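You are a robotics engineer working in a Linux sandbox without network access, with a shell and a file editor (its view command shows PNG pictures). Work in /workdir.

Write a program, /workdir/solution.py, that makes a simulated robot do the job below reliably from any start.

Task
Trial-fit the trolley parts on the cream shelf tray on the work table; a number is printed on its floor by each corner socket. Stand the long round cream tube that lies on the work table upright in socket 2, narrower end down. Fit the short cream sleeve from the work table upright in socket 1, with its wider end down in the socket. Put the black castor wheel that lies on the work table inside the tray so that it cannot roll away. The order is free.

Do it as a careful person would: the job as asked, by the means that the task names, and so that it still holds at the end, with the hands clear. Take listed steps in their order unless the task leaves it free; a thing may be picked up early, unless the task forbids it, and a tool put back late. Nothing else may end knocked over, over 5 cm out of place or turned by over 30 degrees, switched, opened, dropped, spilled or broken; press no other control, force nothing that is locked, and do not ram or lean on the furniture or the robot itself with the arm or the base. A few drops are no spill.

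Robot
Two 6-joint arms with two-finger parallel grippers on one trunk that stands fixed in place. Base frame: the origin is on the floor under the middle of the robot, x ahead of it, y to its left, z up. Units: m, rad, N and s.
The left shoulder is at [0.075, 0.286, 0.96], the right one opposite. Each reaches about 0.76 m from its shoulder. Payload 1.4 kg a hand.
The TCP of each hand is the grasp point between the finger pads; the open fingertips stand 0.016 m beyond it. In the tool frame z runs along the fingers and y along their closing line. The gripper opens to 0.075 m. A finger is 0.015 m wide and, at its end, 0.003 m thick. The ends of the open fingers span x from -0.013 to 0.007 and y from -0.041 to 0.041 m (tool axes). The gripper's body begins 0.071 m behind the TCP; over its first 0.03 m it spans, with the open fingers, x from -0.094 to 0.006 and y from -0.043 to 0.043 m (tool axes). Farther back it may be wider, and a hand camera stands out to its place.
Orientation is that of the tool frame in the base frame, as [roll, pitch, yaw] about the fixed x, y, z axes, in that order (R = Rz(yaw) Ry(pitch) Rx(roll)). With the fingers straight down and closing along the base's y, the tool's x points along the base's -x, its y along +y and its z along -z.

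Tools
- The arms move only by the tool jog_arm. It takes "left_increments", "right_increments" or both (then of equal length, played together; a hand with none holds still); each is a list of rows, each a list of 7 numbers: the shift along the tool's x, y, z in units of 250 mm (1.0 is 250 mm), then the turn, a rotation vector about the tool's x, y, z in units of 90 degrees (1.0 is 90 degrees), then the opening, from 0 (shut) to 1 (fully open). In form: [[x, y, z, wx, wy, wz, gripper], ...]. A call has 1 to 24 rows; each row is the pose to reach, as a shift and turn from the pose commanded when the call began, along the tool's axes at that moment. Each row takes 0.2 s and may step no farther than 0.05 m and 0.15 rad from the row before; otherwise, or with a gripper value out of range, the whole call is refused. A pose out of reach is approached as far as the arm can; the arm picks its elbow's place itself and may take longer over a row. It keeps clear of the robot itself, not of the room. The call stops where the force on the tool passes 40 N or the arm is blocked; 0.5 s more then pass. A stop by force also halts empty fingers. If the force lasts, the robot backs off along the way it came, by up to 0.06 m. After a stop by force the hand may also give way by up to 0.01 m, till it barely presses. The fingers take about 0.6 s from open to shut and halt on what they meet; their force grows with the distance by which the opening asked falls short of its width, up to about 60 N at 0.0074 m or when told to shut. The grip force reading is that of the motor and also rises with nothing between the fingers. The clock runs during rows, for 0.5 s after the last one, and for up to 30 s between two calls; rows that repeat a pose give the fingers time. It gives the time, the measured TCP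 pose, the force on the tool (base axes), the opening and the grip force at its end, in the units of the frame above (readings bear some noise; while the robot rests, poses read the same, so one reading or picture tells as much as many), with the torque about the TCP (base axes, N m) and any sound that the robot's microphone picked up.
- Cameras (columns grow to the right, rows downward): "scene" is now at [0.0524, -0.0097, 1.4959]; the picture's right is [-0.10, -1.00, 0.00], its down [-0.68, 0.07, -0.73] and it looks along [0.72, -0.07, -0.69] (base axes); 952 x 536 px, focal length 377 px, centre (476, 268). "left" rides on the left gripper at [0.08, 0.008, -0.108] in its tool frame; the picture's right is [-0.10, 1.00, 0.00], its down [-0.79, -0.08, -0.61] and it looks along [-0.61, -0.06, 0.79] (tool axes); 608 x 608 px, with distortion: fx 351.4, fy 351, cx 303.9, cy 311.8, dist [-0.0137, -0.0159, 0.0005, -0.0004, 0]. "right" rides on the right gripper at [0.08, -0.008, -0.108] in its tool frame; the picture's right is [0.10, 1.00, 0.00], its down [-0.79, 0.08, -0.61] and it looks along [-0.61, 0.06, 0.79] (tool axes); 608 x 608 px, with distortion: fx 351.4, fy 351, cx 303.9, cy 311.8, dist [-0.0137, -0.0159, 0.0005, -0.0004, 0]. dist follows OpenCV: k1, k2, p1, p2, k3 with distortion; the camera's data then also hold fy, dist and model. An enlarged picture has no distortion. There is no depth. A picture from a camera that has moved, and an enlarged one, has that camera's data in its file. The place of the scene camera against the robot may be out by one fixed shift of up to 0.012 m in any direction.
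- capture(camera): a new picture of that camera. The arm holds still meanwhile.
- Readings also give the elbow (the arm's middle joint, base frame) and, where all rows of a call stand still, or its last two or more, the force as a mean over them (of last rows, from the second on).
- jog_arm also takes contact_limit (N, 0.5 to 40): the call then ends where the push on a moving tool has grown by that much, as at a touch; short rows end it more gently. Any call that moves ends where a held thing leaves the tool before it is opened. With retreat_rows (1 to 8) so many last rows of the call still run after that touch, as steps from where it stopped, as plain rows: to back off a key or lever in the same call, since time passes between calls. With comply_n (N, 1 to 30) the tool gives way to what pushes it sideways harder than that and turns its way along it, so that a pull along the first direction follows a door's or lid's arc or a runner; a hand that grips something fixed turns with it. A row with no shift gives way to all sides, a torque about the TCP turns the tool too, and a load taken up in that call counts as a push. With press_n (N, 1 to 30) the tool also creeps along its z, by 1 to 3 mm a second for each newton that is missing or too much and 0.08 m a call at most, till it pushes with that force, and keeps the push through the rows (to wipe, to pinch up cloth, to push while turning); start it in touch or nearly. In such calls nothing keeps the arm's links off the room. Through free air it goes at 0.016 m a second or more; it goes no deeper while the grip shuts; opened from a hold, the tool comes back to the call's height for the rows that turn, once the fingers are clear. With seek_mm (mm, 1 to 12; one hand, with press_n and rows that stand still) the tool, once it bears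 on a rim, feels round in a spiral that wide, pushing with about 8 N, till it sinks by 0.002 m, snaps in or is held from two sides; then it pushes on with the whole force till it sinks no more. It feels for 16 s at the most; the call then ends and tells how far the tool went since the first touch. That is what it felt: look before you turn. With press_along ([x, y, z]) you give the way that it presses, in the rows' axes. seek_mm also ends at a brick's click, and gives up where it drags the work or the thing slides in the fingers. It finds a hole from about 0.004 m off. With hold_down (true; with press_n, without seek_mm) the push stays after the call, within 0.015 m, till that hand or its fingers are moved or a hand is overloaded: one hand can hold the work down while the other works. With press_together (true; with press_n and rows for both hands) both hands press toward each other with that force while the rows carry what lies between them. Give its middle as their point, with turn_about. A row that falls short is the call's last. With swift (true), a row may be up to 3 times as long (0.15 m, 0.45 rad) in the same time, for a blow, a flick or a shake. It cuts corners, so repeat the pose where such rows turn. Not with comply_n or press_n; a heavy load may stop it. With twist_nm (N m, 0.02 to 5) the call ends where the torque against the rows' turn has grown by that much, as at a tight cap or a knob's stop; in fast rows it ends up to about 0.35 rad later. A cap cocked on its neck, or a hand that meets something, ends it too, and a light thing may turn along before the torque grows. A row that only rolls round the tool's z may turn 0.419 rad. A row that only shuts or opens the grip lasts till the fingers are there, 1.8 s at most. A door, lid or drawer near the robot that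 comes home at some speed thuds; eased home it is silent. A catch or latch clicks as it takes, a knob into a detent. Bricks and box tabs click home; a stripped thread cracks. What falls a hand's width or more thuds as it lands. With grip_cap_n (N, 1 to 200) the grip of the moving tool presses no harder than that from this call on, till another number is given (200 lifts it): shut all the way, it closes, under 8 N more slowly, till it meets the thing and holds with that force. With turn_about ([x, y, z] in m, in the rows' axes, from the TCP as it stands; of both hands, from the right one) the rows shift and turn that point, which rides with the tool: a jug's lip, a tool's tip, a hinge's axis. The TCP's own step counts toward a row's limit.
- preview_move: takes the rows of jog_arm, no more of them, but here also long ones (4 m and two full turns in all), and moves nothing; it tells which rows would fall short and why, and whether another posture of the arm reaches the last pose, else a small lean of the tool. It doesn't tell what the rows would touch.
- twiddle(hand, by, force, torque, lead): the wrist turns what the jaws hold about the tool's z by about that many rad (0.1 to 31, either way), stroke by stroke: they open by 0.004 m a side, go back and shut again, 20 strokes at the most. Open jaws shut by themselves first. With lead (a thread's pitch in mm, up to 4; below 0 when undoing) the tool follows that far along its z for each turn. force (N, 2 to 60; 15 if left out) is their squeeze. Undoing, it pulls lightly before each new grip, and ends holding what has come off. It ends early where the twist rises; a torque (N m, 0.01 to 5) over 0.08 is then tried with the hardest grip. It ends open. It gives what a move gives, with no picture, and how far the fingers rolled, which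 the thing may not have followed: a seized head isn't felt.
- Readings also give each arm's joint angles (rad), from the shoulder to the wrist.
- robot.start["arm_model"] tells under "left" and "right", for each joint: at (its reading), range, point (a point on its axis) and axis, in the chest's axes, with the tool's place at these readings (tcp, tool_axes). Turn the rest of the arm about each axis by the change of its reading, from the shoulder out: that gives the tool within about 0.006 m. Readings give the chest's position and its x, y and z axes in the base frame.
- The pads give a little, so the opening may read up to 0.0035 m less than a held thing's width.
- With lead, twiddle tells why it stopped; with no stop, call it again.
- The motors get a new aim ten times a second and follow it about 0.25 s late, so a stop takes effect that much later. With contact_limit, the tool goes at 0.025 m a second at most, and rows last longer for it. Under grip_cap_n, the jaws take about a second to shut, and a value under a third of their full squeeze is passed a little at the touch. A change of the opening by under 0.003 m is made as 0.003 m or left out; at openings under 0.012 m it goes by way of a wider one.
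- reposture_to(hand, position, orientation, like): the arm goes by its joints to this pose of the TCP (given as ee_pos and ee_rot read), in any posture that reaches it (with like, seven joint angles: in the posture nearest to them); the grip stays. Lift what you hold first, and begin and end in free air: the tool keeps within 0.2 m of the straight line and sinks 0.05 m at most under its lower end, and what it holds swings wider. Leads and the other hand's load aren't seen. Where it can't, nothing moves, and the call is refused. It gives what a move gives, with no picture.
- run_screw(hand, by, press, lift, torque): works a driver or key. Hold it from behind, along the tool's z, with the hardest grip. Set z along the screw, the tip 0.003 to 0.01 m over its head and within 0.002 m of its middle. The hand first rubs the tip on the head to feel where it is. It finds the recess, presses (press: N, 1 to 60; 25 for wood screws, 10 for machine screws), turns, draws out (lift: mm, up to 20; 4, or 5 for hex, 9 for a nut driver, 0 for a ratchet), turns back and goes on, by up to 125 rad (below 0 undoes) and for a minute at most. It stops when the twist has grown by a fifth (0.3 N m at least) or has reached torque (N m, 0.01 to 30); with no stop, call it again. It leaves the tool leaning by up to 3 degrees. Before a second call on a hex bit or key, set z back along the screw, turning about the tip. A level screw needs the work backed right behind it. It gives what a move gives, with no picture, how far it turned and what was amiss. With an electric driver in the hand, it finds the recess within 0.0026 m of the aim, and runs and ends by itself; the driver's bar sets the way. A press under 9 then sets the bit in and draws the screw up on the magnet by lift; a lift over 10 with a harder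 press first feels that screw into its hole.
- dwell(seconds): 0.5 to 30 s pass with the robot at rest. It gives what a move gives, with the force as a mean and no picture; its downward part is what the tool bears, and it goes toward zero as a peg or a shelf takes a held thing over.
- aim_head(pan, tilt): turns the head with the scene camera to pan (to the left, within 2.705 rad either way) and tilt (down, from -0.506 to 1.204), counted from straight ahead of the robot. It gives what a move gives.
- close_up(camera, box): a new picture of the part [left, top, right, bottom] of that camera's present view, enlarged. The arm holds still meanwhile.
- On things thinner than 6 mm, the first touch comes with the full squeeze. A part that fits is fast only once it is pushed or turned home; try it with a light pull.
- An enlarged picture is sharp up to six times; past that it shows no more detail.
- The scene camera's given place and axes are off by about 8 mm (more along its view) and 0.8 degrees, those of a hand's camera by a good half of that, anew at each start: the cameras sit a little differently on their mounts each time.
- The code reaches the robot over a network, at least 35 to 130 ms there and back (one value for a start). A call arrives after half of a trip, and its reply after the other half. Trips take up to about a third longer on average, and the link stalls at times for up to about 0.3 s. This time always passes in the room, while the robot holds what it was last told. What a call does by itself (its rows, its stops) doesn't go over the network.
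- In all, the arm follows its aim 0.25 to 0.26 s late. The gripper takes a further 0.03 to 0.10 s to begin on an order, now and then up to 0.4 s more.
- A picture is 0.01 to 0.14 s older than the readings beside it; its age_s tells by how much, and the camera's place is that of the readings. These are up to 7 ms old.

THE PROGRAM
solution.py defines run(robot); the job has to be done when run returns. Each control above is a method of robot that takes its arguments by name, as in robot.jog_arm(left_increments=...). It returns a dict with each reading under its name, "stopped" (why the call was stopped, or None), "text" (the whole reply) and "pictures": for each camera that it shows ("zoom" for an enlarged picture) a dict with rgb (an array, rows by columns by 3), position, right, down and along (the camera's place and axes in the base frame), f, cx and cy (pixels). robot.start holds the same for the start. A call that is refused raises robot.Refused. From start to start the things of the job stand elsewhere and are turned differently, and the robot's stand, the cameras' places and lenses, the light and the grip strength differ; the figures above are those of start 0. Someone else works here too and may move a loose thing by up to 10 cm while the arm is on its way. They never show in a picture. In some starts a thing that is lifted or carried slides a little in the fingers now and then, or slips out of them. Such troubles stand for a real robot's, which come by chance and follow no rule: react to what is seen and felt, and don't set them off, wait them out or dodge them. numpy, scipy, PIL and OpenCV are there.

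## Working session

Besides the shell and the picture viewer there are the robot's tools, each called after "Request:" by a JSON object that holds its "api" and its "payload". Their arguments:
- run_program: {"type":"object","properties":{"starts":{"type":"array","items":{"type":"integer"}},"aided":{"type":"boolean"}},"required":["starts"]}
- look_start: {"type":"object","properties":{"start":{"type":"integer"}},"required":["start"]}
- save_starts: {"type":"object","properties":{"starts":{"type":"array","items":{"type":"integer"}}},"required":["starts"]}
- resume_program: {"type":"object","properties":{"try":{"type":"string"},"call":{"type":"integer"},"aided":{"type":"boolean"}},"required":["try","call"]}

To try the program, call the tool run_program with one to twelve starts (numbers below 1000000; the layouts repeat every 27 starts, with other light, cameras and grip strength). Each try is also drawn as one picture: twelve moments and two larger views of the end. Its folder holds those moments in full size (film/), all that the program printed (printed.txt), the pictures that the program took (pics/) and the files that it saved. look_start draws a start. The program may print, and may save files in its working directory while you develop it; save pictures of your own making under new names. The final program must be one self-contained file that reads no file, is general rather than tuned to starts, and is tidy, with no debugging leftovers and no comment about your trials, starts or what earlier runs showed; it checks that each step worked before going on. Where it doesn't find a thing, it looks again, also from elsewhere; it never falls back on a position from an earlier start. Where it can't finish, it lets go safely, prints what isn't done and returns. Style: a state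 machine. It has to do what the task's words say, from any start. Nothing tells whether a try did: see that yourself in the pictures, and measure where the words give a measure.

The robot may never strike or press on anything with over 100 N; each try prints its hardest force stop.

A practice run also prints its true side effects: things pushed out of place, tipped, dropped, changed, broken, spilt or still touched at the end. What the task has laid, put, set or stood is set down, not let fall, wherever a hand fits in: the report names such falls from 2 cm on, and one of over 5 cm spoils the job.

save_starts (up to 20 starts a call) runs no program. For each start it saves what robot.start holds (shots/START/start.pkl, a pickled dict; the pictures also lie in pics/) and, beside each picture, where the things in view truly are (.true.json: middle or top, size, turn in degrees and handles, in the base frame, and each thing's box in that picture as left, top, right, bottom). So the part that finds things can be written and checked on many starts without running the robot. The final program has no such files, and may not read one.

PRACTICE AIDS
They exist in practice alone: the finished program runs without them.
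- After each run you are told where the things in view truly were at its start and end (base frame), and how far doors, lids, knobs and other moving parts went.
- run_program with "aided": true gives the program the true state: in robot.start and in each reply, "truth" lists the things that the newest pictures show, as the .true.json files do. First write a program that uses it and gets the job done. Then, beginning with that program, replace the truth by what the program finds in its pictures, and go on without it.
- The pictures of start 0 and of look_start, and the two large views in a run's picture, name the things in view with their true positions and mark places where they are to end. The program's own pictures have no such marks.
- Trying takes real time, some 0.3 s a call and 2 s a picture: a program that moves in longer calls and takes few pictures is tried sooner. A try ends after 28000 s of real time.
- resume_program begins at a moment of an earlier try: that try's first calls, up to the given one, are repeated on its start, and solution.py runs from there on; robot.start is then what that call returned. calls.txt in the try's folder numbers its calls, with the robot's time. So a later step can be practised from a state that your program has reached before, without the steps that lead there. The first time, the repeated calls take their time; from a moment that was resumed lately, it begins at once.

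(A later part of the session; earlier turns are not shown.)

View /tmp/m1.png

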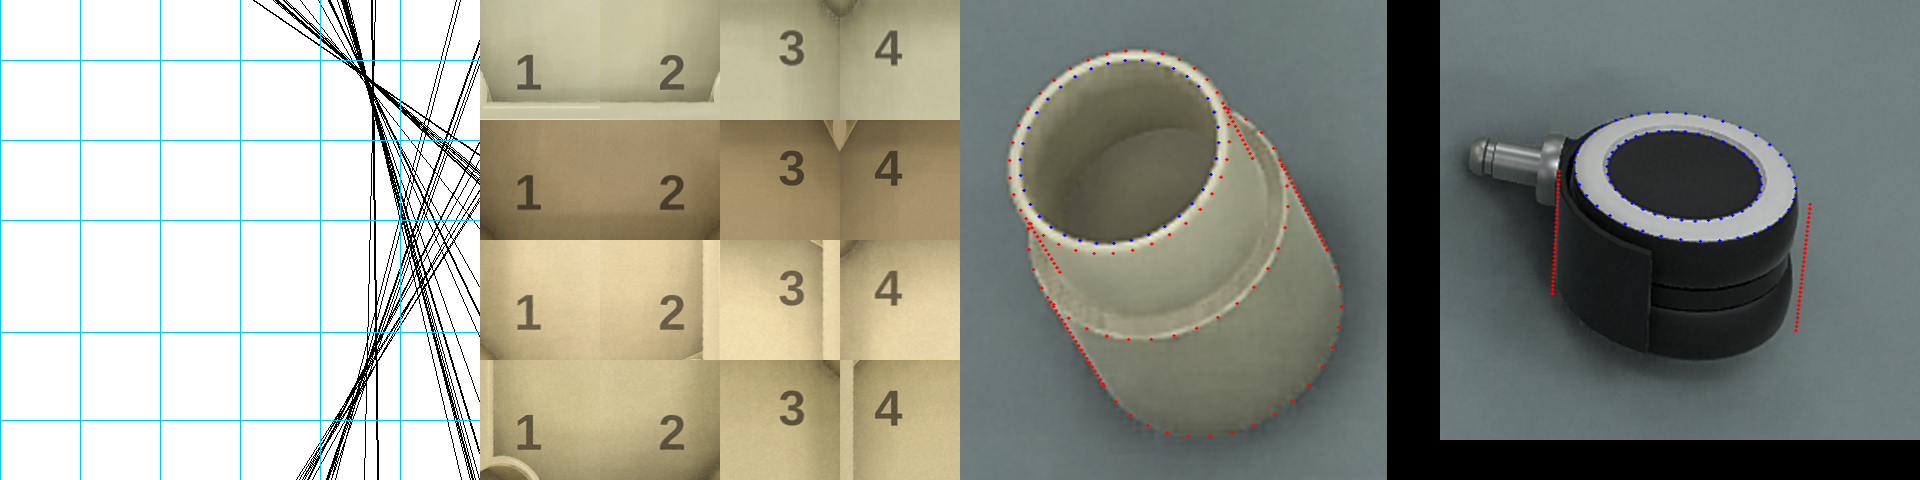

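```bash
cd /workdir; ls dev dev/src runs; cat dev/src/00_head.py dev/src/10_shapes.py
```

```text
dev:
cal.py
cal2.py
dbg.py
feas.py
kin.py
layouts.py
src
t1.py
x1.py
x2.py
x3.py
x4.py
x5.py
xlib.py

dev/src:
00_head.py
10_shapes.py
20_vision.py

runs:
003_start1
004_start2
005_start12
005_start29
006_start13
007_start30
007_start34
007_start36
007_start39
007_start40
007_start43
007_start44
007_start50
007_start51
007_start53
"""Trial-fit the trolley parts on the shelf tray."""
import itertools
from dataclasses import dataclass, field

import cv2
import numpy as np
from scipy.spatial.transform import Rotation

TABLE = 0.76
FLOOR = TABLE + 0.011
RIM = TABLE + 0.045
SOCKET_DEPTH = 0.02
PIXEL_CENTRE = 0.5
RAY_STEPS = np.geomspace(0.0006, 0.1, 22)
UP = np.array([0.0, 0.0, 1.0])


def unit(v):
    return v / np.maximum(np.linalg.norm(v, axis=-1, keepdims=True), 1e-12)


def turn_by(vector):
    return Rotation.from_rotvec(vector).as_matrix()


def turn_onto(a, b):
    """The smallest rotation that takes direction a to direction b."""
    axis = np.cross(a, b)
    if np.linalg.norm(axis) < 1e-9:
        axis = np.cross(a, [0.6, 0.8, 0.0]) * 1e-9
    return turn_by(unit(axis) * np.arctan2(np.linalg.norm(axis), a @ b))


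# ---------------------------------------------------------------- shapes of the things

def slab_distance(a, b):
    """Signed distance to a region bounded in two ways, from the signed distances to each bound."""
    return np.hypot(np.maximum(a, 0), np.maximum(b, 0)) + np.minimum(np.maximum(a, b), 0)


def ring_edges(radius, height, polarity, count=36):
    """Points on a circle; polarity 1 means darker inside, as seen from the side that z points to."""
    angle = (np.arange(count) + 0.5) * 2 * np.pi / count
    c, s, zero = np.cos(angle), np.sin(angle), np.zeros(count)
    return np.stack([radius * c, radius * s, zero + height], 1), np.stack([-s, c, zero], 1), zero + polarity


def line_edges(start, end, count, polarity=0):
    along = (np.arange(count)[:, None] + 0.5) / count
    way = np.subtract(end, start)
    return start + along * way, np.tile(unit(way), (count, 1)), np.full(count, polarity)


def side_edges(radius, low, high, eye):
    """The two outlines of a cylinder about z."""
    spread = np.arccos(min(radius / max(np.hypot(eye[0], eye[1]), 1e-6), 1.0))
    count = int(np.clip((high - low) / 0.0015, 6, 36))
    sides = [np.arctan2(eye[1], eye[0]) + s * spread for s in (-1, 1)]
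    feet = [np.array([radius * np.cos(a), radius * np.sin(a), 0.0]) for a in sides]
    return [line_edges(foot + (low + 0.0012) * UP, foot + (high - 0.0012) * UP, count) for foot in feet]


def gather(pieces):
    groups = np.concatenate([np.full(len(piece[0]), i) for i, piece in enumerate(pieces)])
    return (*(np.concatenate(column) for column in zip(*pieces)), groups)


@dataclass
class Round:
    """A stack of cylinders (radius, from, to) about z, with circles (radius, height, polarity) that show as edges."""
    barrels: list
    rings: list
    drawn_to: float = 1.0

    @property
    def length(self):
        return self.barrels[-1][2]

    @property
    def radius(self):
        return max(barrel[0] for barrel in self.barrels)

    def distance(self, p):
        r = np.hypot(p[..., 0], p[..., 1])
        outside = np.min([slab_distance(r - radius, np.abs(p[..., 2] - (low + high) / 2) - (high - low) / 2)
                          for radius, low, high in self.barrels], 0)
        return outside

    def edges(self, eye):
        pieces = [ring_edges(r, h, p * np.sign(eye[2] - h)) for r, h, p in self.rings if h <= self.drawn_to]
        for radius, low, high in self.barrels:
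            if low < self.drawn_to:
                pieces += side_edges(radius, low, min(high, self.drawn_to), eye)
        return gather(pieces)


class Tray:
    """The tray about the middle of its rim, with socket 1 at -x, -y. `sockets` are those whose edges are used."""
    CORNERS = np.array([[-0.165, -0.25, 0], [0.165, -0.25, 0], [0.165, 0.25, 0], [-0.165, 0.25, 0]])
    BORE, MOUTH, CHAMFER, BOSS = 0.017, 0.018, 0.001, 0.021
    WALL, WALL_TOP, WALL_OUT = 0.009, -0.002, 0.0

    def __init__(self, sockets=range(4), about=np.zeros(3)):
        self.sockets, self.about = list(sockets), about

    def distance(self, p):
        p = p + self.about
        x, y, z = np.abs(p[..., 0]) - self.CORNERS[2, 0], np.abs(p[..., 1]) - self.CORNERS[2, 1], p[..., 2]
        r, outline = np.hypot(x, y), slab_distance(x, y)
        wall = np.hypot(outline - self.WALL_OUT, np.maximum(z - self.WALL_TOP + self.WALL, 0)) - self.WALL
        solid = np.minimum(np.minimum(wall, slab_distance(r - self.BOSS, z)), slab_distance(outline, z - FLOOR + RIM))
        bore = np.maximum(r - self.BORE - np.maximum(z + self.CHAMFER, 0), -SOCKET_DEPTH - z)
        return np.maximum(solid, -bore)

    def edges(self, eye):
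        pieces = []
        for index in self.sockets:
            place = self.CORNERS[index] - self.about
            own = [ring_edges(self.MOUTH, 0, 1, 48), ring_edges(self.BORE, -self.CHAMFER, 1, 48),
                   ring_edges(self.BOSS - 0.0003, -0.0004, 0), *side_edges(self.BOSS, -0.03, -0.001, eye - place)]
            pieces += [(points + place, *rest) for points, *rest in own]
        return gather(pieces)


@dataclass
class Body:
    """A shape at a place."""
    shape: object
    origin: np.ndarray
    rotation: np.ndarray
    support: dict = field(default_factory=dict)

    @property
    def axis(self):
        return self.rotation[:, 2]

    @property
    def quality(self):
        return float(np.mean(list(self.support.values()))) if self.support else 0.0

    def local(self, points):
        return (points - self.origin) @ self.rotation

    def world(self, points):
        return points @ self.rotation.T + self.origin

    def distance(self, points):
        return self.shape.distance(self.local(points))

    def moved(self, shift, turn=np.eye(3)):
        return Body(self.shape, self.origin + shift, turn @ self.rotation)


POST = Round([(0.0155, 0, 0.03), (0.0175, 0.03, 0.34)], [(0.0155, 0, 0), (0.014, 0, 1), (0.0175, 0.03, 0)], 0.13)
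SLEEVE = Round([(0.0155, 0, 0.036), (0.013, 0.036, 0.054)], [(0.0155, 0, 0), (0.0155, 0.036, 0), (0.013, 0.054, 0), (0.0118, 0.054, 1)])
CASTOR = Round([(0.025, -0.0235, 0.0235)], [(0.0235, -0.0235, -1), (0.017, -0.0235, 1), (0.0235, 0.0235, -1), (0.017, 0.0235, 1)])
```

```bash
cd /workdir; cat dev/src/20_vision.py; cat dev/dbg.py
```

```text
# ---------------------------------------------------------------- pictures and edge fitting

class View:
    """One picture with the camera's geometry."""

    def __init__(self, picture):
        self.rgb = np.asarray(picture["rgb"])[..., :3].astype(np.float32)
        u, _, vt = np.linalg.svd(np.array([picture[k] for k in ("right", "down", "along")], float))
        self.axes = u @ vt
        self.eye = np.array(picture["position"], float)
        self.focal = np.array([picture["f"], picture.get("fy", picture["f"])], float)
        self.centre = np.array([picture["cx"], picture["cy"]], float) - PIXEL_CENTRE
        self.dist = np.array(picture.get("dist", np.zeros(5)), float)
        self.size = np.array(self.rgb.shape[1::-1])
        self.cache = {}

    def project(self, points):
        local = (np.asarray(points) - self.eye) @ self.axes.T
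        flat = local[..., :2] / np.maximum(local[..., 2:], 1e-3)
        x, y = flat[..., 0], flat[..., 1]
        r2 = np.minimum(x * x + y * y, 2.0)
        k1, k2, p1, p2, k3 = self.dist
        gain = 1 + r2 * (k1 + r2 * (k2 + r2 * k3))
        bent = np.stack([x * gain + 2 * p1 * x * y + p2 * (r2 + 2 * x * x),
                         y * gain + 2 * p2 * x * y + p1 * (r2 + 2 * y * y)], -1)
        return bent * self.focal + self.centre

    def ray(self, pixel):
        """Direction through a pixel, scaled to unit depth."""
        flat = (np.asarray(pixel, float) - self.centre) / self.focal
        r2 = np.sum(flat * flat, -1, keepdims=True)
        flat = flat / (1 + r2 * (self.dist[0] + r2 * self.dist[1]))
        return flat @ self.axes[:2] + self.axes[2]

    def on_level(self, pixel, height):
        ray = self.ray(pixel)
        return self.eye + ray * ((height - self.eye[2]) / np.minimum(ray[..., 2:], -1e-3))

    def depth(self, point):
        return (point - self.eye) @ self.axes[2]

    def pixels_per_metre(self, point):
        return self.focal[0] / max(self.depth(point), 0.03)

    def holds(self, pixels, border=3):
        return np.all((pixels >= border) & (pixels < self.size - border), -1)

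    def tones(self, blur):
        """Brightness and two colour differences, smoothed."""
        key = ("tones", round(blur, 1))
        if key not in self.cache:
            mix = np.array([[0.33, 0.5, 0.17], [0.8, 0.0, -0.8], [0.6, -0.6, 0.0]], np.float32)
            self.cache[key] = cv2.GaussianBlur(self.rgb @ mix.T, (0, 0), key[1])
        return self.cache[key]

    def edge_maps(self, step):
        """For 16 directions, how clearly an edge runs across them, on a grid of `step` pixels."""
        key = ("edges", step)
        if key not in self.cache:
            tones = self.tones(0.6 * step + 0.3)[::step, ::step]
            level = tones[..., :1] + 25
            gx = cv2.Sobel(tones, cv2.CV_32F, 1, 0, scale=0.125) / level
            gy = cv2.Sobel(tones, cv2.CV_32F, 0, 1, scale=0.125) / level
            whole = np.sqrt((gx * gx + gy * gy).sum(-1)) + 0.015
            plain, rising = [], []
            for angle in np.arange(16) * np.pi / 8:
                across = gx * np.float32(np.cos(angle)) + gy * np.float32(np.sin(angle))
                size = np.sqrt((across * across).sum(-1))
                ahead, behind = (cv2.warpAffine(size, np.array([[1, 0, s * np.cos(angle)], [0, 1, s * np.sin(angle)]]),
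                                                size.shape[::-1], borderMode=cv2.BORDER_REPLICATE) for s in (-2.5, 2.5))
                clear = np.maximum(size - 0.8 * np.minimum(ahead, behind), 0) / whole * (size / whole)
                plain.append(clear)
                rising.append(clear * (across[..., 0] > 0))
            self.cache[key] = plain, rising
        return self.cache[key]


def sample(image, pixels):
    pixels = pixels.astype(np.float32)
    return cv2.remap(image, pixels[..., 0], pixels[..., 1], cv2.INTER_LINEAR, borderMode=cv2.BORDER_REPLICATE)


def visible_edges(view, body, blockers=()):
    """Edge points of a body that the camera can see: place, pixel, normal, polarity and group."""
    eye = body.local(view.eye)
    points, tangents, polarity, group = body.shape.edges(eye)
    points, tangents = body.world(points), tangents @ body.rotation.T
    pixels = view.project(points)
    along = view.project(points + 1e-4 * tangents) - pixels
    length = np.linalg.norm(along, axis=1)
    keep = view.holds(pixels) & (length > 0.15e-4 * view.pixels_per_metre(body.origin))
    rays = points[:, None] + unit(view.eye - points)[:, None] * RAY_STEPS[:, None]
    keep &= body.distance(rays).min(1) > -2e-4
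    for other in blockers:
        keep &= other.distance(rays).min(1) > 1e-3
    normals = np.stack([-along[:, 1], along[:, 0]], 1) / np.maximum(length, 1e-9)[:, None]
    return points[keep], pixels[keep], normals[keep], polarity[keep], group[keep]


def match(view, guesses, reach, blockers=(), grain=0.0015):
    """Slide the outline of each guess over the picture by up to `reach` metres; best first."""
    scale = view.pixels_per_metre(guesses[0].origin)
    step = max(1, round(scale * grain))
    n = int(np.ceil(reach * scale / step))
    maps = [[cv2.copyMakeBorder(m, n, n + 1, n, n + 1, cv2.BORDER_CONSTANT, value=0.15) for m in kind]
            for kind in view.edge_maps(step)]
    offsets = np.arange(-n, n + 1) / n
    pull = 0.04 * (offsets[:, None] ** 2 + offsets ** 2).astype(np.float32)
    found = []
    for guess in guesses:
        points, pixels, normals, polarity, group = visible_edges(view, guess, blockers)
        if len(points) < 12:
            continue
        turn = np.arctan2(normals[:, 1], normals[:, 0]) + np.pi * (polarity < 0)
        bins = np.round(turn * 8 / np.pi).astype(int) % 16
        weights = 1 / np.sqrt(np.bincount(group)[group] + 4.0)
        total = np.zeros_like(pull)
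        for (u, v), b, signed, w in zip(np.round(pixels / step).astype(int), bins, polarity != 0, weights):
            cv2.scaleAdd(maps[int(signed)][b][v:v + 2 * n + 1, u:u + 2 * n + 1], w, total, total)
        total = total / weights.sum() - pull
        v, u = np.unravel_index(total.argmax(), total.shape)
        middle = points.mean(0)
        pixel = view.project(middle)
        shift = view.ray(pixel + step * np.array([u - n, v - n])) - view.ray(pixel)
        found.append((float(total[v, u]), guess.moved(shift * view.depth(middle))))
    return [body for _, body in sorted(found, key=lambda item: -item[0])]


def find_edges(view, pixels, normals, polarity, window):
    """Offset along each normal to the likeliest edge within `window` pixels, and its contrast."""
    blur = float(np.clip(window / 5, 0.7, 3.0))
    offsets = np.linspace(-1.3 * window - 1, 1.3 * window + 1, 41)
    spacing = offsets[1] - offsets[0]
    line = pixels[:, None] + normals[:, None] * offsets[:, None]
    tangent = normals[:, None, ::-1] * [1, -1]
    profile = sum(sample(view.tones(blur), line + t * tangent) for t in (-2.4, -1.2, 0, 1.2, 2.4)) / 5
    slope = np.gradient(profile, spacing, axis=1)
    size = np.linalg.norm(slope, axis=2)
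    size = np.where(polarity[:, None] * slope[..., 0] < 0, 0.2 * size, size)
    peak = (size[:, 1:-1] >= size[:, :-2]) & (size[:, 1:-1] > size[:, 2:])
    rating = peak * size[:, 1:-1] * np.exp(-(offsets[1:-1] / window) ** 2)
    rows, best = np.arange(len(pixels)), rating.argmax(1) + 1
    before, at, after = (size[rows, best + d] for d in (-1, 0, 1))
    offset = offsets[best] + spacing * np.clip(0.5 * (before - after) / np.minimum(before - 2 * at + after, -1e-6), -1, 1)
    contrast = (rating.max(1) > 0) * (at - 0.7 * np.quantile(size, 0.25, axis=1))
    return offset, contrast * 2.5 * np.hypot(blur, 0.7) / (profile[rows, best, 0] + 25)


def fit(views, body, shift_sd, turn_sd, blockers=(), windows=(0.003, 0.002, 0.0012, 0.0008, 0.0005)):
    """Move a body until its edges lie on those in the pictures. Sets its `support` per edge group."""
    prior = 1 / np.concatenate([np.broadcast_to(shift_sd, 3), np.broadcast_to(turn_sd, 3)]) ** 2
    travelled = np.zeros(6)
    for window in windows:
        rows = []
        for view in views:
            points, pixels, normals, polarity, group = visible_edges(view, body, blockers)
            if len(points) == 0:
                continue
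            wide = max(window * view.pixels_per_metre(points.mean(0)), 1.5)
            offset, contrast = find_edges(view, pixels, normals, polarity, wide)
            slide = np.stack([np.sum((view.project(points + 1e-5 * e) - pixels) * normals, 1) for e in np.eye(3)], 1) / 1e-5
            jacobian = np.hstack([slide, np.cross(points - body.origin, slide)])
            rows.append((jacobian / wide, offset / wide, contrast, group))
        if not rows:
            break
        jacobian, offset, contrast, group = (np.concatenate(column) for column in zip(*rows))
        trust = contrast ** 2 / (contrast ** 2 + 0.05 ** 2)
        change = np.zeros(6)
        for width in (1.0, 0.6, 0.35, 0.25):
            miss = offset - jacobian @ change
            weight = trust / (1 + (miss / width) ** 2) / 0.7 ** 2
            change = np.linalg.solve(jacobian.T @ (jacobian * weight[:, None]) + np.diag(prior),
                                     jacobian.T @ (weight * offset) - prior * travelled)
        travelled += change
        body = body.moved(change[:3], turn_by(change[3:]))
        hit = np.clip(contrast / 0.04, 0, 1) ** 2 * np.exp(-((offset - jacobian @ change) / 0.5) ** 2)
        body.support = {int(g): float(hit[group == g].mean()) for g in np.unique(group) if (group == g).sum() >= 4}
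    return body


def locate(view, guesses, reach, shift_sd, turn_sd, blockers=(), tries=4, grain=0.0015):
    """The best fit among the best matches, or None."""
    fits = [fit([view], body, shift_sd, turn_sd, blockers) for body in match(view, guesses, reach, blockers, grain)[:tries]]
    return max(fits, key=lambda body: body.quality, default=None)


import json,glob,cv2,numpy as np,pickle,sys,time
exec(''.join(open(f).read() for f in sorted(glob.glob('/workdir/dev/src/*.py'))))
def loadpic(f):
    if not f.startswith('/'): f='/workdir/runs/'+f
    f=f.replace('.png','')
    d=json.load(open(f+'.json')); d['rgb']=cv2.imread(f+'.png')[...,::-1]; return d
def V(f): return View(loadpic(f))
def draw(view,bodies,blockers=(),scale=2,pad=15,size=None):
    allp=[visible_edges(view,b,blockers) for b in bodies if b is not None]
    P=np.vstack([a[1] for a in allp]+[np.zeros((0,2))])
    if len(P)==0: P=np.array([[0,0],view.size])
    lo=np.maximum(P.min(0)-pad,0).astype(int); hi=np.minimum(P.max(0)+pad,view.size).astype(int)
    if size: scale=size/max(hi-lo)
    im=cv2.resize(view.rgb[lo[1]:hi[1],lo[0]:hi[0],::-1].astype(np.uint8),None,fx=scale,fy=scale,interpolation=cv2.INTER_CUBIC)
    for a in allp:
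        for p,n,s in zip(a[1],a[2],a[3]):
            q=(p-lo+0.5)*scale-0.5
            cv2.circle(im,tuple(int(v) for v in np.round(q*8)),8,(0,0,255) if s==0 else (255,0,0),-1,cv2.LINE_AA,3)
    return im
def sheet(ims,out,cols=4,labels=None):
    h=max(i.shape[0] for i in ims); w=max(i.shape[1] for i in ims); rows=(len(ims)+cols-1)//cols
    M=np.zeros((rows*h,cols*w,3),np.uint8)
    for k,i in enumerate(ims):
        M[(k//cols)*h:(k//cols)*h+i.shape[0],(k%cols)*w:(k%cols)*w+i.shape[1]]=i
        if labels: cv2.putText(M,str(labels[k]),((k%cols)*w+3,(k//cols)*h+14),0,0.5,(0,255,255),1)
    cv2.imwrite(out,M)
def Rz(a): return turn_by([0,0,a])
def rnd(d): return {k:round(v,2) for k,v in d.items()}
np.set_printoptions(precision=4,suppress=True,linewidth=160)
```

```bash
cd /workdir; cat dev/xlib.py; cat dev/layouts.py; cat dev/cal2.py
```

```text
import numpy as np, cv2, time, pickle, os
from scipy.spatial.transform import Rotation
BASE = {"left": np.array([0.06, 0.3, 0.96]), "right": np.array([0.06, -0.3, 0.96])}
SIDE = {"left": -1.0, "right": 1.0}
SHOULDER, UPPER, FORE, FORE_BEND = 0.02, 0.264, 0.2523, 0.2402
WRIST, HAND, HAND_OFFSET = 0.0740, 0.1663, 0.0440
LO=np.array([-2.583,-1.536,0.035,-1.536,0.035,-2.059]); HI=np.array([3.019,2.059,3.054,1.536,3.107,2.059])
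def rot(axis, a):
    c, s = np.cos(a), np.sin(a)
    if axis == "x": return np.array([[1, 0, 0], [0, c, -s], [0, s, c]])
    if axis == "y": return np.array([[c, 0, s], [0, 1, 0], [-s, 0, c]])
    return np.array([[c, -s, 0], [s, c, 0], [0, 0, 1]])
def fk(hand, q):
    q1,q2,q4,q5,q6,q7=q
    s=SIDE[hand]
    A=rot('z',s*q1)
    sh=BASE[hand]+A@[SHOULDER,0,0]
    el=sh+A@rot('y',q2)@[0,0,UPPER]
    wr=el+A@rot('y',q2+q4-FORE_BEND)@[0,0,FORE]
    B=A@rot('y',q2+q4+q5)
    w2=wr+B@[0,0,WRIST]
    R=B@rot('x',s*(q6-np.pi/2))@rot('z',s*q7)
    return w2+R@[HAND_OFFSET,0,HAND],R
def ik(hand,p,R):
    s=SIDE[hand]
    w=p-R@[HAND_OFFSET,0,HAND]-BASE[hand]
    az=np.arctan2(w[1],w[0])
    M=rot('z',-az)@R
    pitch=np.arctan2(M[0,2],M[2,2])%(2*np.pi)
    yaw=-np.arcsin(np.clip(M[1,2],-1,1))
    roll=np.arctan2(M[1,0],M[1,1])
    r=np.hypot(w[0],w[1])-SHOULDER-WRIST*np.sin(pitch); z=w[2]-WRIST*np.cos(pitch)
    c=(r*r+z*z-UPPER**2-FORE**2)/(2*UPPER*FORE)
    if abs(c)>1: return None
    e=np.arccos(c)
    q2=np.arctan2(r,z)-np.arctan2(FORE*np.sin(e),UPPER+FORE*c)
    q4=e+FORE_BEND
    q=np.array([s*az,q2,q4,pitch-q2-q4,np.pi/2+s*yaw,s*roll])
    if (q<LO).any() or (q>HI).any(): return None
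    return q
def tool(az,tilt):
    """fingers leaning by tilt from straight down toward azimuth az, closing line level"""
    return rot('z',az)@rot('y',np.pi-tilt)
def project(pic,P):
    d=np.asarray(P,float)-pic['position']
    z=d@pic['along']
    return np.stack([pic['cx']+pic['f']*(d@pic['right'])/z,pic['cy']+pic.get('fy',pic['f'])*(d@pic['down'])/z],-1)
class X:
    def __init__(s,robot):
        s.r=robot; s.last=robot.start; s.n=0; s.log=[]
        s.cmd={h:s.pose(h) for h in BASE}; s.grip={h:min(1,s.last[h+'_width']/0.075) for h in BASE}
    def pose(s,h):
        return np.array(s.last[h+'_ee_pos']),Rotation.from_euler('xyz',s.last[h+'_ee_rot']).as_matrix()
    def q(s,h): return np.delete(s.last[h+'_joint angles'],2)
    def call(s,name,**k):
        r=getattr(s.r,name)(**k)
        if 'left_ee_pos' in r: s.last=r
        return r
    def rows(s,h,poses,grip=None):
        p0,R0=s.cmd[h]
        if grip is not None: s.grip[h]=grip
        return [[*(R0.T@(p-p0)/0.25),*(Rotation.from_matrix(R0.T@R).as_rotvec()/(np.pi/2)),s.grip[h]] for p,R in poses]
    def play(s,h,poses,grip=None,**k):
        for i in range(0,len(poses),24):
            ch=poses[i:i+24]
            r=s.call('jog_arm',**{h+'_increments':[[float(v) for v in row] for row in s.rows(h,ch,grip)]},**k)
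            s.cmd[h]=ch[-1]
            if r['stopped']:
                print('STOPPED',r['stopped']); s.cmd[h]=s.pose(h); break
        return r
    def line(s,h,p,R=None,step=0.03,turn=0.1,**k):
        p0,R0=s.cmd[h]; p=np.array(p,float)
        if R is None: R=R0
        rv=Rotation.from_matrix(R0.T@R).as_rotvec()
        n=int(max(1,np.ceil(np.linalg.norm(p-p0)/step),np.ceil(np.linalg.norm(rv)/turn)))
        return s.play(h,[(p0+(p-p0)*t,R0@Rotation.from_rotvec(rv*t).as_matrix()) for t in np.arange(1,n+1)/n],**k)
    def joints(s,h,q,**k):
        q0=ik(h,*s.cmd[h])
        if q0 is None: q0=s.q(h)
        for n in range(1,200):
            P=[s.cmd[h]]+[fk(h,q0+(q-q0)*t) for t in np.arange(1,n+1)/n]
            if all(np.linalg.norm(a[0]-b[0])<0.04 and Rotation.from_matrix(a[1].T@b[1]).magnitude()<0.12 for a,b in zip(P,P[1:])): break
        return s.play(h,P[1:],**k)
    def go(s,h,p,R,**k):
        q=ik(h,np.array(p,float),R)
        assert q is not None,('no ik',h,p)
        return s.joints(h,q,**k)
    def park(s,h):
        az=-SIDE[h]*1.45
        return s.go(h,BASE[h]+rot('z',az)@[0.3,0,0.08],tool(az,0.2))
    def zoom(s,cam,P,half,pic=None):
        u=project(pic,P)
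        H,W=pic['rgb'].shape[:2]
        hw=half*W/H
        u=np.clip(u,[hw,half],[W-hw,H-half])
        return s.call('close_up',camera=cam,box=[int(u[0]-hw),int(u[1]-half),int(u[0]+hw),int(u[1]+half)])
def truth(r,name):
    return [t for t in r.get('truth',[]) if t['name']==name]
def settle(x,h,p,R,n=4,tol=0.001,verbose=True,**k):
    for i in range(n):
        pm,Rm=x.pose(h); e=p-pm; er=Rotation.from_matrix(R@Rm.T)
        if verbose: print('  err',np.round(e*1000,1),np.round(er.as_rotvec(degrees=True),2),'F',x.last[h+'_contact_force'])
        if np.linalg.norm(e)<tol: break
        x.line(h,x.cmd[h][0]+e,er.as_matrix()@x.cmd[h][1],**k)
def axis_of(t):
    a=np.radians(t['yaw']+90); return np.array([np.cos(a),np.sin(a),0])
import json,numpy as np
def layout(s):
    T={}
    for c in ['scene','left','right']:
        for t in json.load(open(f'/workdir/shots/{s}/pics/000_{c}.true.json'))['things']: T.setdefault(t['name'],t)
    tr=T['shelf tray']; c=np.array(tr.get('top',tr.get('centre')))[:2]; a=np.radians(tr['yaw'])
    R=np.array([[np.cos(a),-np.sin(a)],[np.sin(a),np.cos(a)]])
    S=[c+R@v for v in [(-.165,-.25),(.165,-.25),(.165,.25),(-.165,.25)]]
    p=T['trolley post']; a=np.radians(p['yaw']+90)
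    sl=np.array(T['short sleeve']['centre']) if 'short sleeve' in T else np.array([.63,.24,.787])
    return dict(S=S,tray=(c,tr['yaw']),post=np.array(p['centre']),axis=np.array([np.cos(a),np.sin(a),0]),sleeve=sl,castor=np.array(T['castor wheel']['pivot']))
from cal import *
TR=pickle.load(open('/tmp/trays.pkl','rb'))
def fixed(s):
    t=tr(s,'shelf tray')[0]; T=Body(Tray(),np.array([*t.get('top',t.get('centre'))[:2],RIM]),Rz(np.radians(t['yaw'])))
    o,R=TR[s]; Q=T.rotation@R.T; vs=zooms(s)
    for v in vs: v.eye=Q@(v.eye-o)+T.origin; v.axes=v.axes@Q.T
    return vs,T
if __name__=='__main__':
    S=[30,34,36,39,40,44,53]; sl=[];po=[];ca=[]; dig=[]; lines=[]
    mks=lambda p:Round([(p[0],0,p[1]),(p[2],p[1],p[3])],[(p[5],0,0),(p[0],p[1],0),(p[2],p[3],0),(p[4],p[3],1)])
    mkp=lambda p:Round([(p[0],0,p[1]),(p[2],p[1],.34)],[(p[4],0,0),(p[3],0,1),(p[2],p[1],0)],0.13)
    mkc=lambda p:Round([(p[0],-.0225,.0225)],[(p[1],-p[3],-1),(p[2],-p[3],1),(p[1],p[3],-1),(p[2],p[3],1)])
    ps=[.0155,.034,.013,.054,.0118,.0153]; pp=[.0155,.02,.0175,.014,.0153]; pc=[.025,.0225,.016,.0235]
    for s in S:
        vs,T=fixed(s)
        c=np.array(tr(s,'short sleeve')[0]['centre'])*[1,1,0]+[0,0,TABLE]
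        b=locate(vs[4],[Body(mks(ps),c,np.eye(3))],0.02,0.002,0.003); sl.append([[vs[4]],b]); print(s,(b.origin-c)*1000,end=' ')
        t=tr(s,'trolley post')[0]; a=Rz(np.radians(t['yaw']+90))[:,0]; c=t['centre']-.17*a
        b=locate(vs[5],[Body(mkp(pp),c,turn_onto(UP,a))],0.02,0.002,0.01); po.append([[vs[5]],b]); print((b.origin-c)*1000,b.axis,end=' ')
        t=tr(s,'castor wheel')[0]; c=np.array(t['pivot'])
        b=locate(vs[7],[Body(mkc(pc),c,turn_onto(UP,unit(np.array(t['axis']))))],0.02,0.002,0.01); ca.append([[vs[7]],b]); print((b.origin-c)*1000)
        for i in range(4):
            g=np.stack(np.meshgrid(np.arange(-60,60)*.0005,-np.arange(-60,60)*.0005),-1)+Tray.CORNERS[i,:2]-np.sign(Tray.CORNERS[i,:2])*0.04
            P=T.world(np.dstack([g,np.full(g.shape[:2],FLOOR-RIM)]))
            dig.append(sample(vs[i].rgb,vs[i].project(P))[...,::-1].astype(np.uint8))
            for ax in (0,1):  # wall running along ax
                o=1-ax; sg=np.sign(Tray.CORNERS[i]); base=Tray.CORNERS[i].copy(); base[ax]-=sg[ax]*0.07
                out=np.eye(3)[o]*sg[o]; ts=np.arange(-.08,.08,.0001)
                P=T.world(base+ts[:,None]*out); px=vs[i].project(P); col=sample(vs[i].rgb,px[None])[0]
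                ch=np.log(col[:,0]/col[:,2]); thr=(ch[-1]+np.median(ch[:200]))/2; k=np.nonzero(ch>thr)[0].max()
                e=T.local(vs[i].eye)-base
                if vs[i].holds(px[k]) and vs[i].holds(px[min(k+100,len(px)-1)]): lines.append((ts[k],e@out,e[2]))
    joint(sl,mks,ps,['r','h','r2','H','bore','foot'],5,sd=(0.0005,0.003)); joint(po,mkp,pp,['r','h','R','bore','foot'],5,sd=(0.0005,0.003)); joint(ca,mkc,pc,['r','out','in','h'],5,0.001,sd=(0.0003,0.003))
    im=np.full((480,480,3),255,np.uint8); f=lambda x,z:(int(240+x*8000),int(60-z*8000))
    for t,ex,ez in lines:
        d=np.array([ex-t,ez]); d/=np.linalg.norm(d); cv2.line(im,f(t+d[0]*.05,d[1]*.05),f(t-d[0]*.1,-d[1]*.1),(0,0,0),1)
    for x in range(-3,4): cv2.line(im,f(x*.01,.01),f(x*.01,-.06),(255,200,0),1)
    for z in (0,-.01,-.02,-.034,-.045): cv2.line(im,f(-.03,z),f(.03,z),(255,200,0),1)
    D=np.vstack([np.hstack(dig[k*4:k*4+4]) for k in (0,1,2,3)])
    sheet([im,D,draw(sl[0][0][0],[sl[0][1]],size=480),draw(ca[0][0][0],[ca[0][1]],size=480,pad=70)],'/tmp/m1.png')
    pickle.dump(dig,open('/tmp/dig.pkl','wb'))
```

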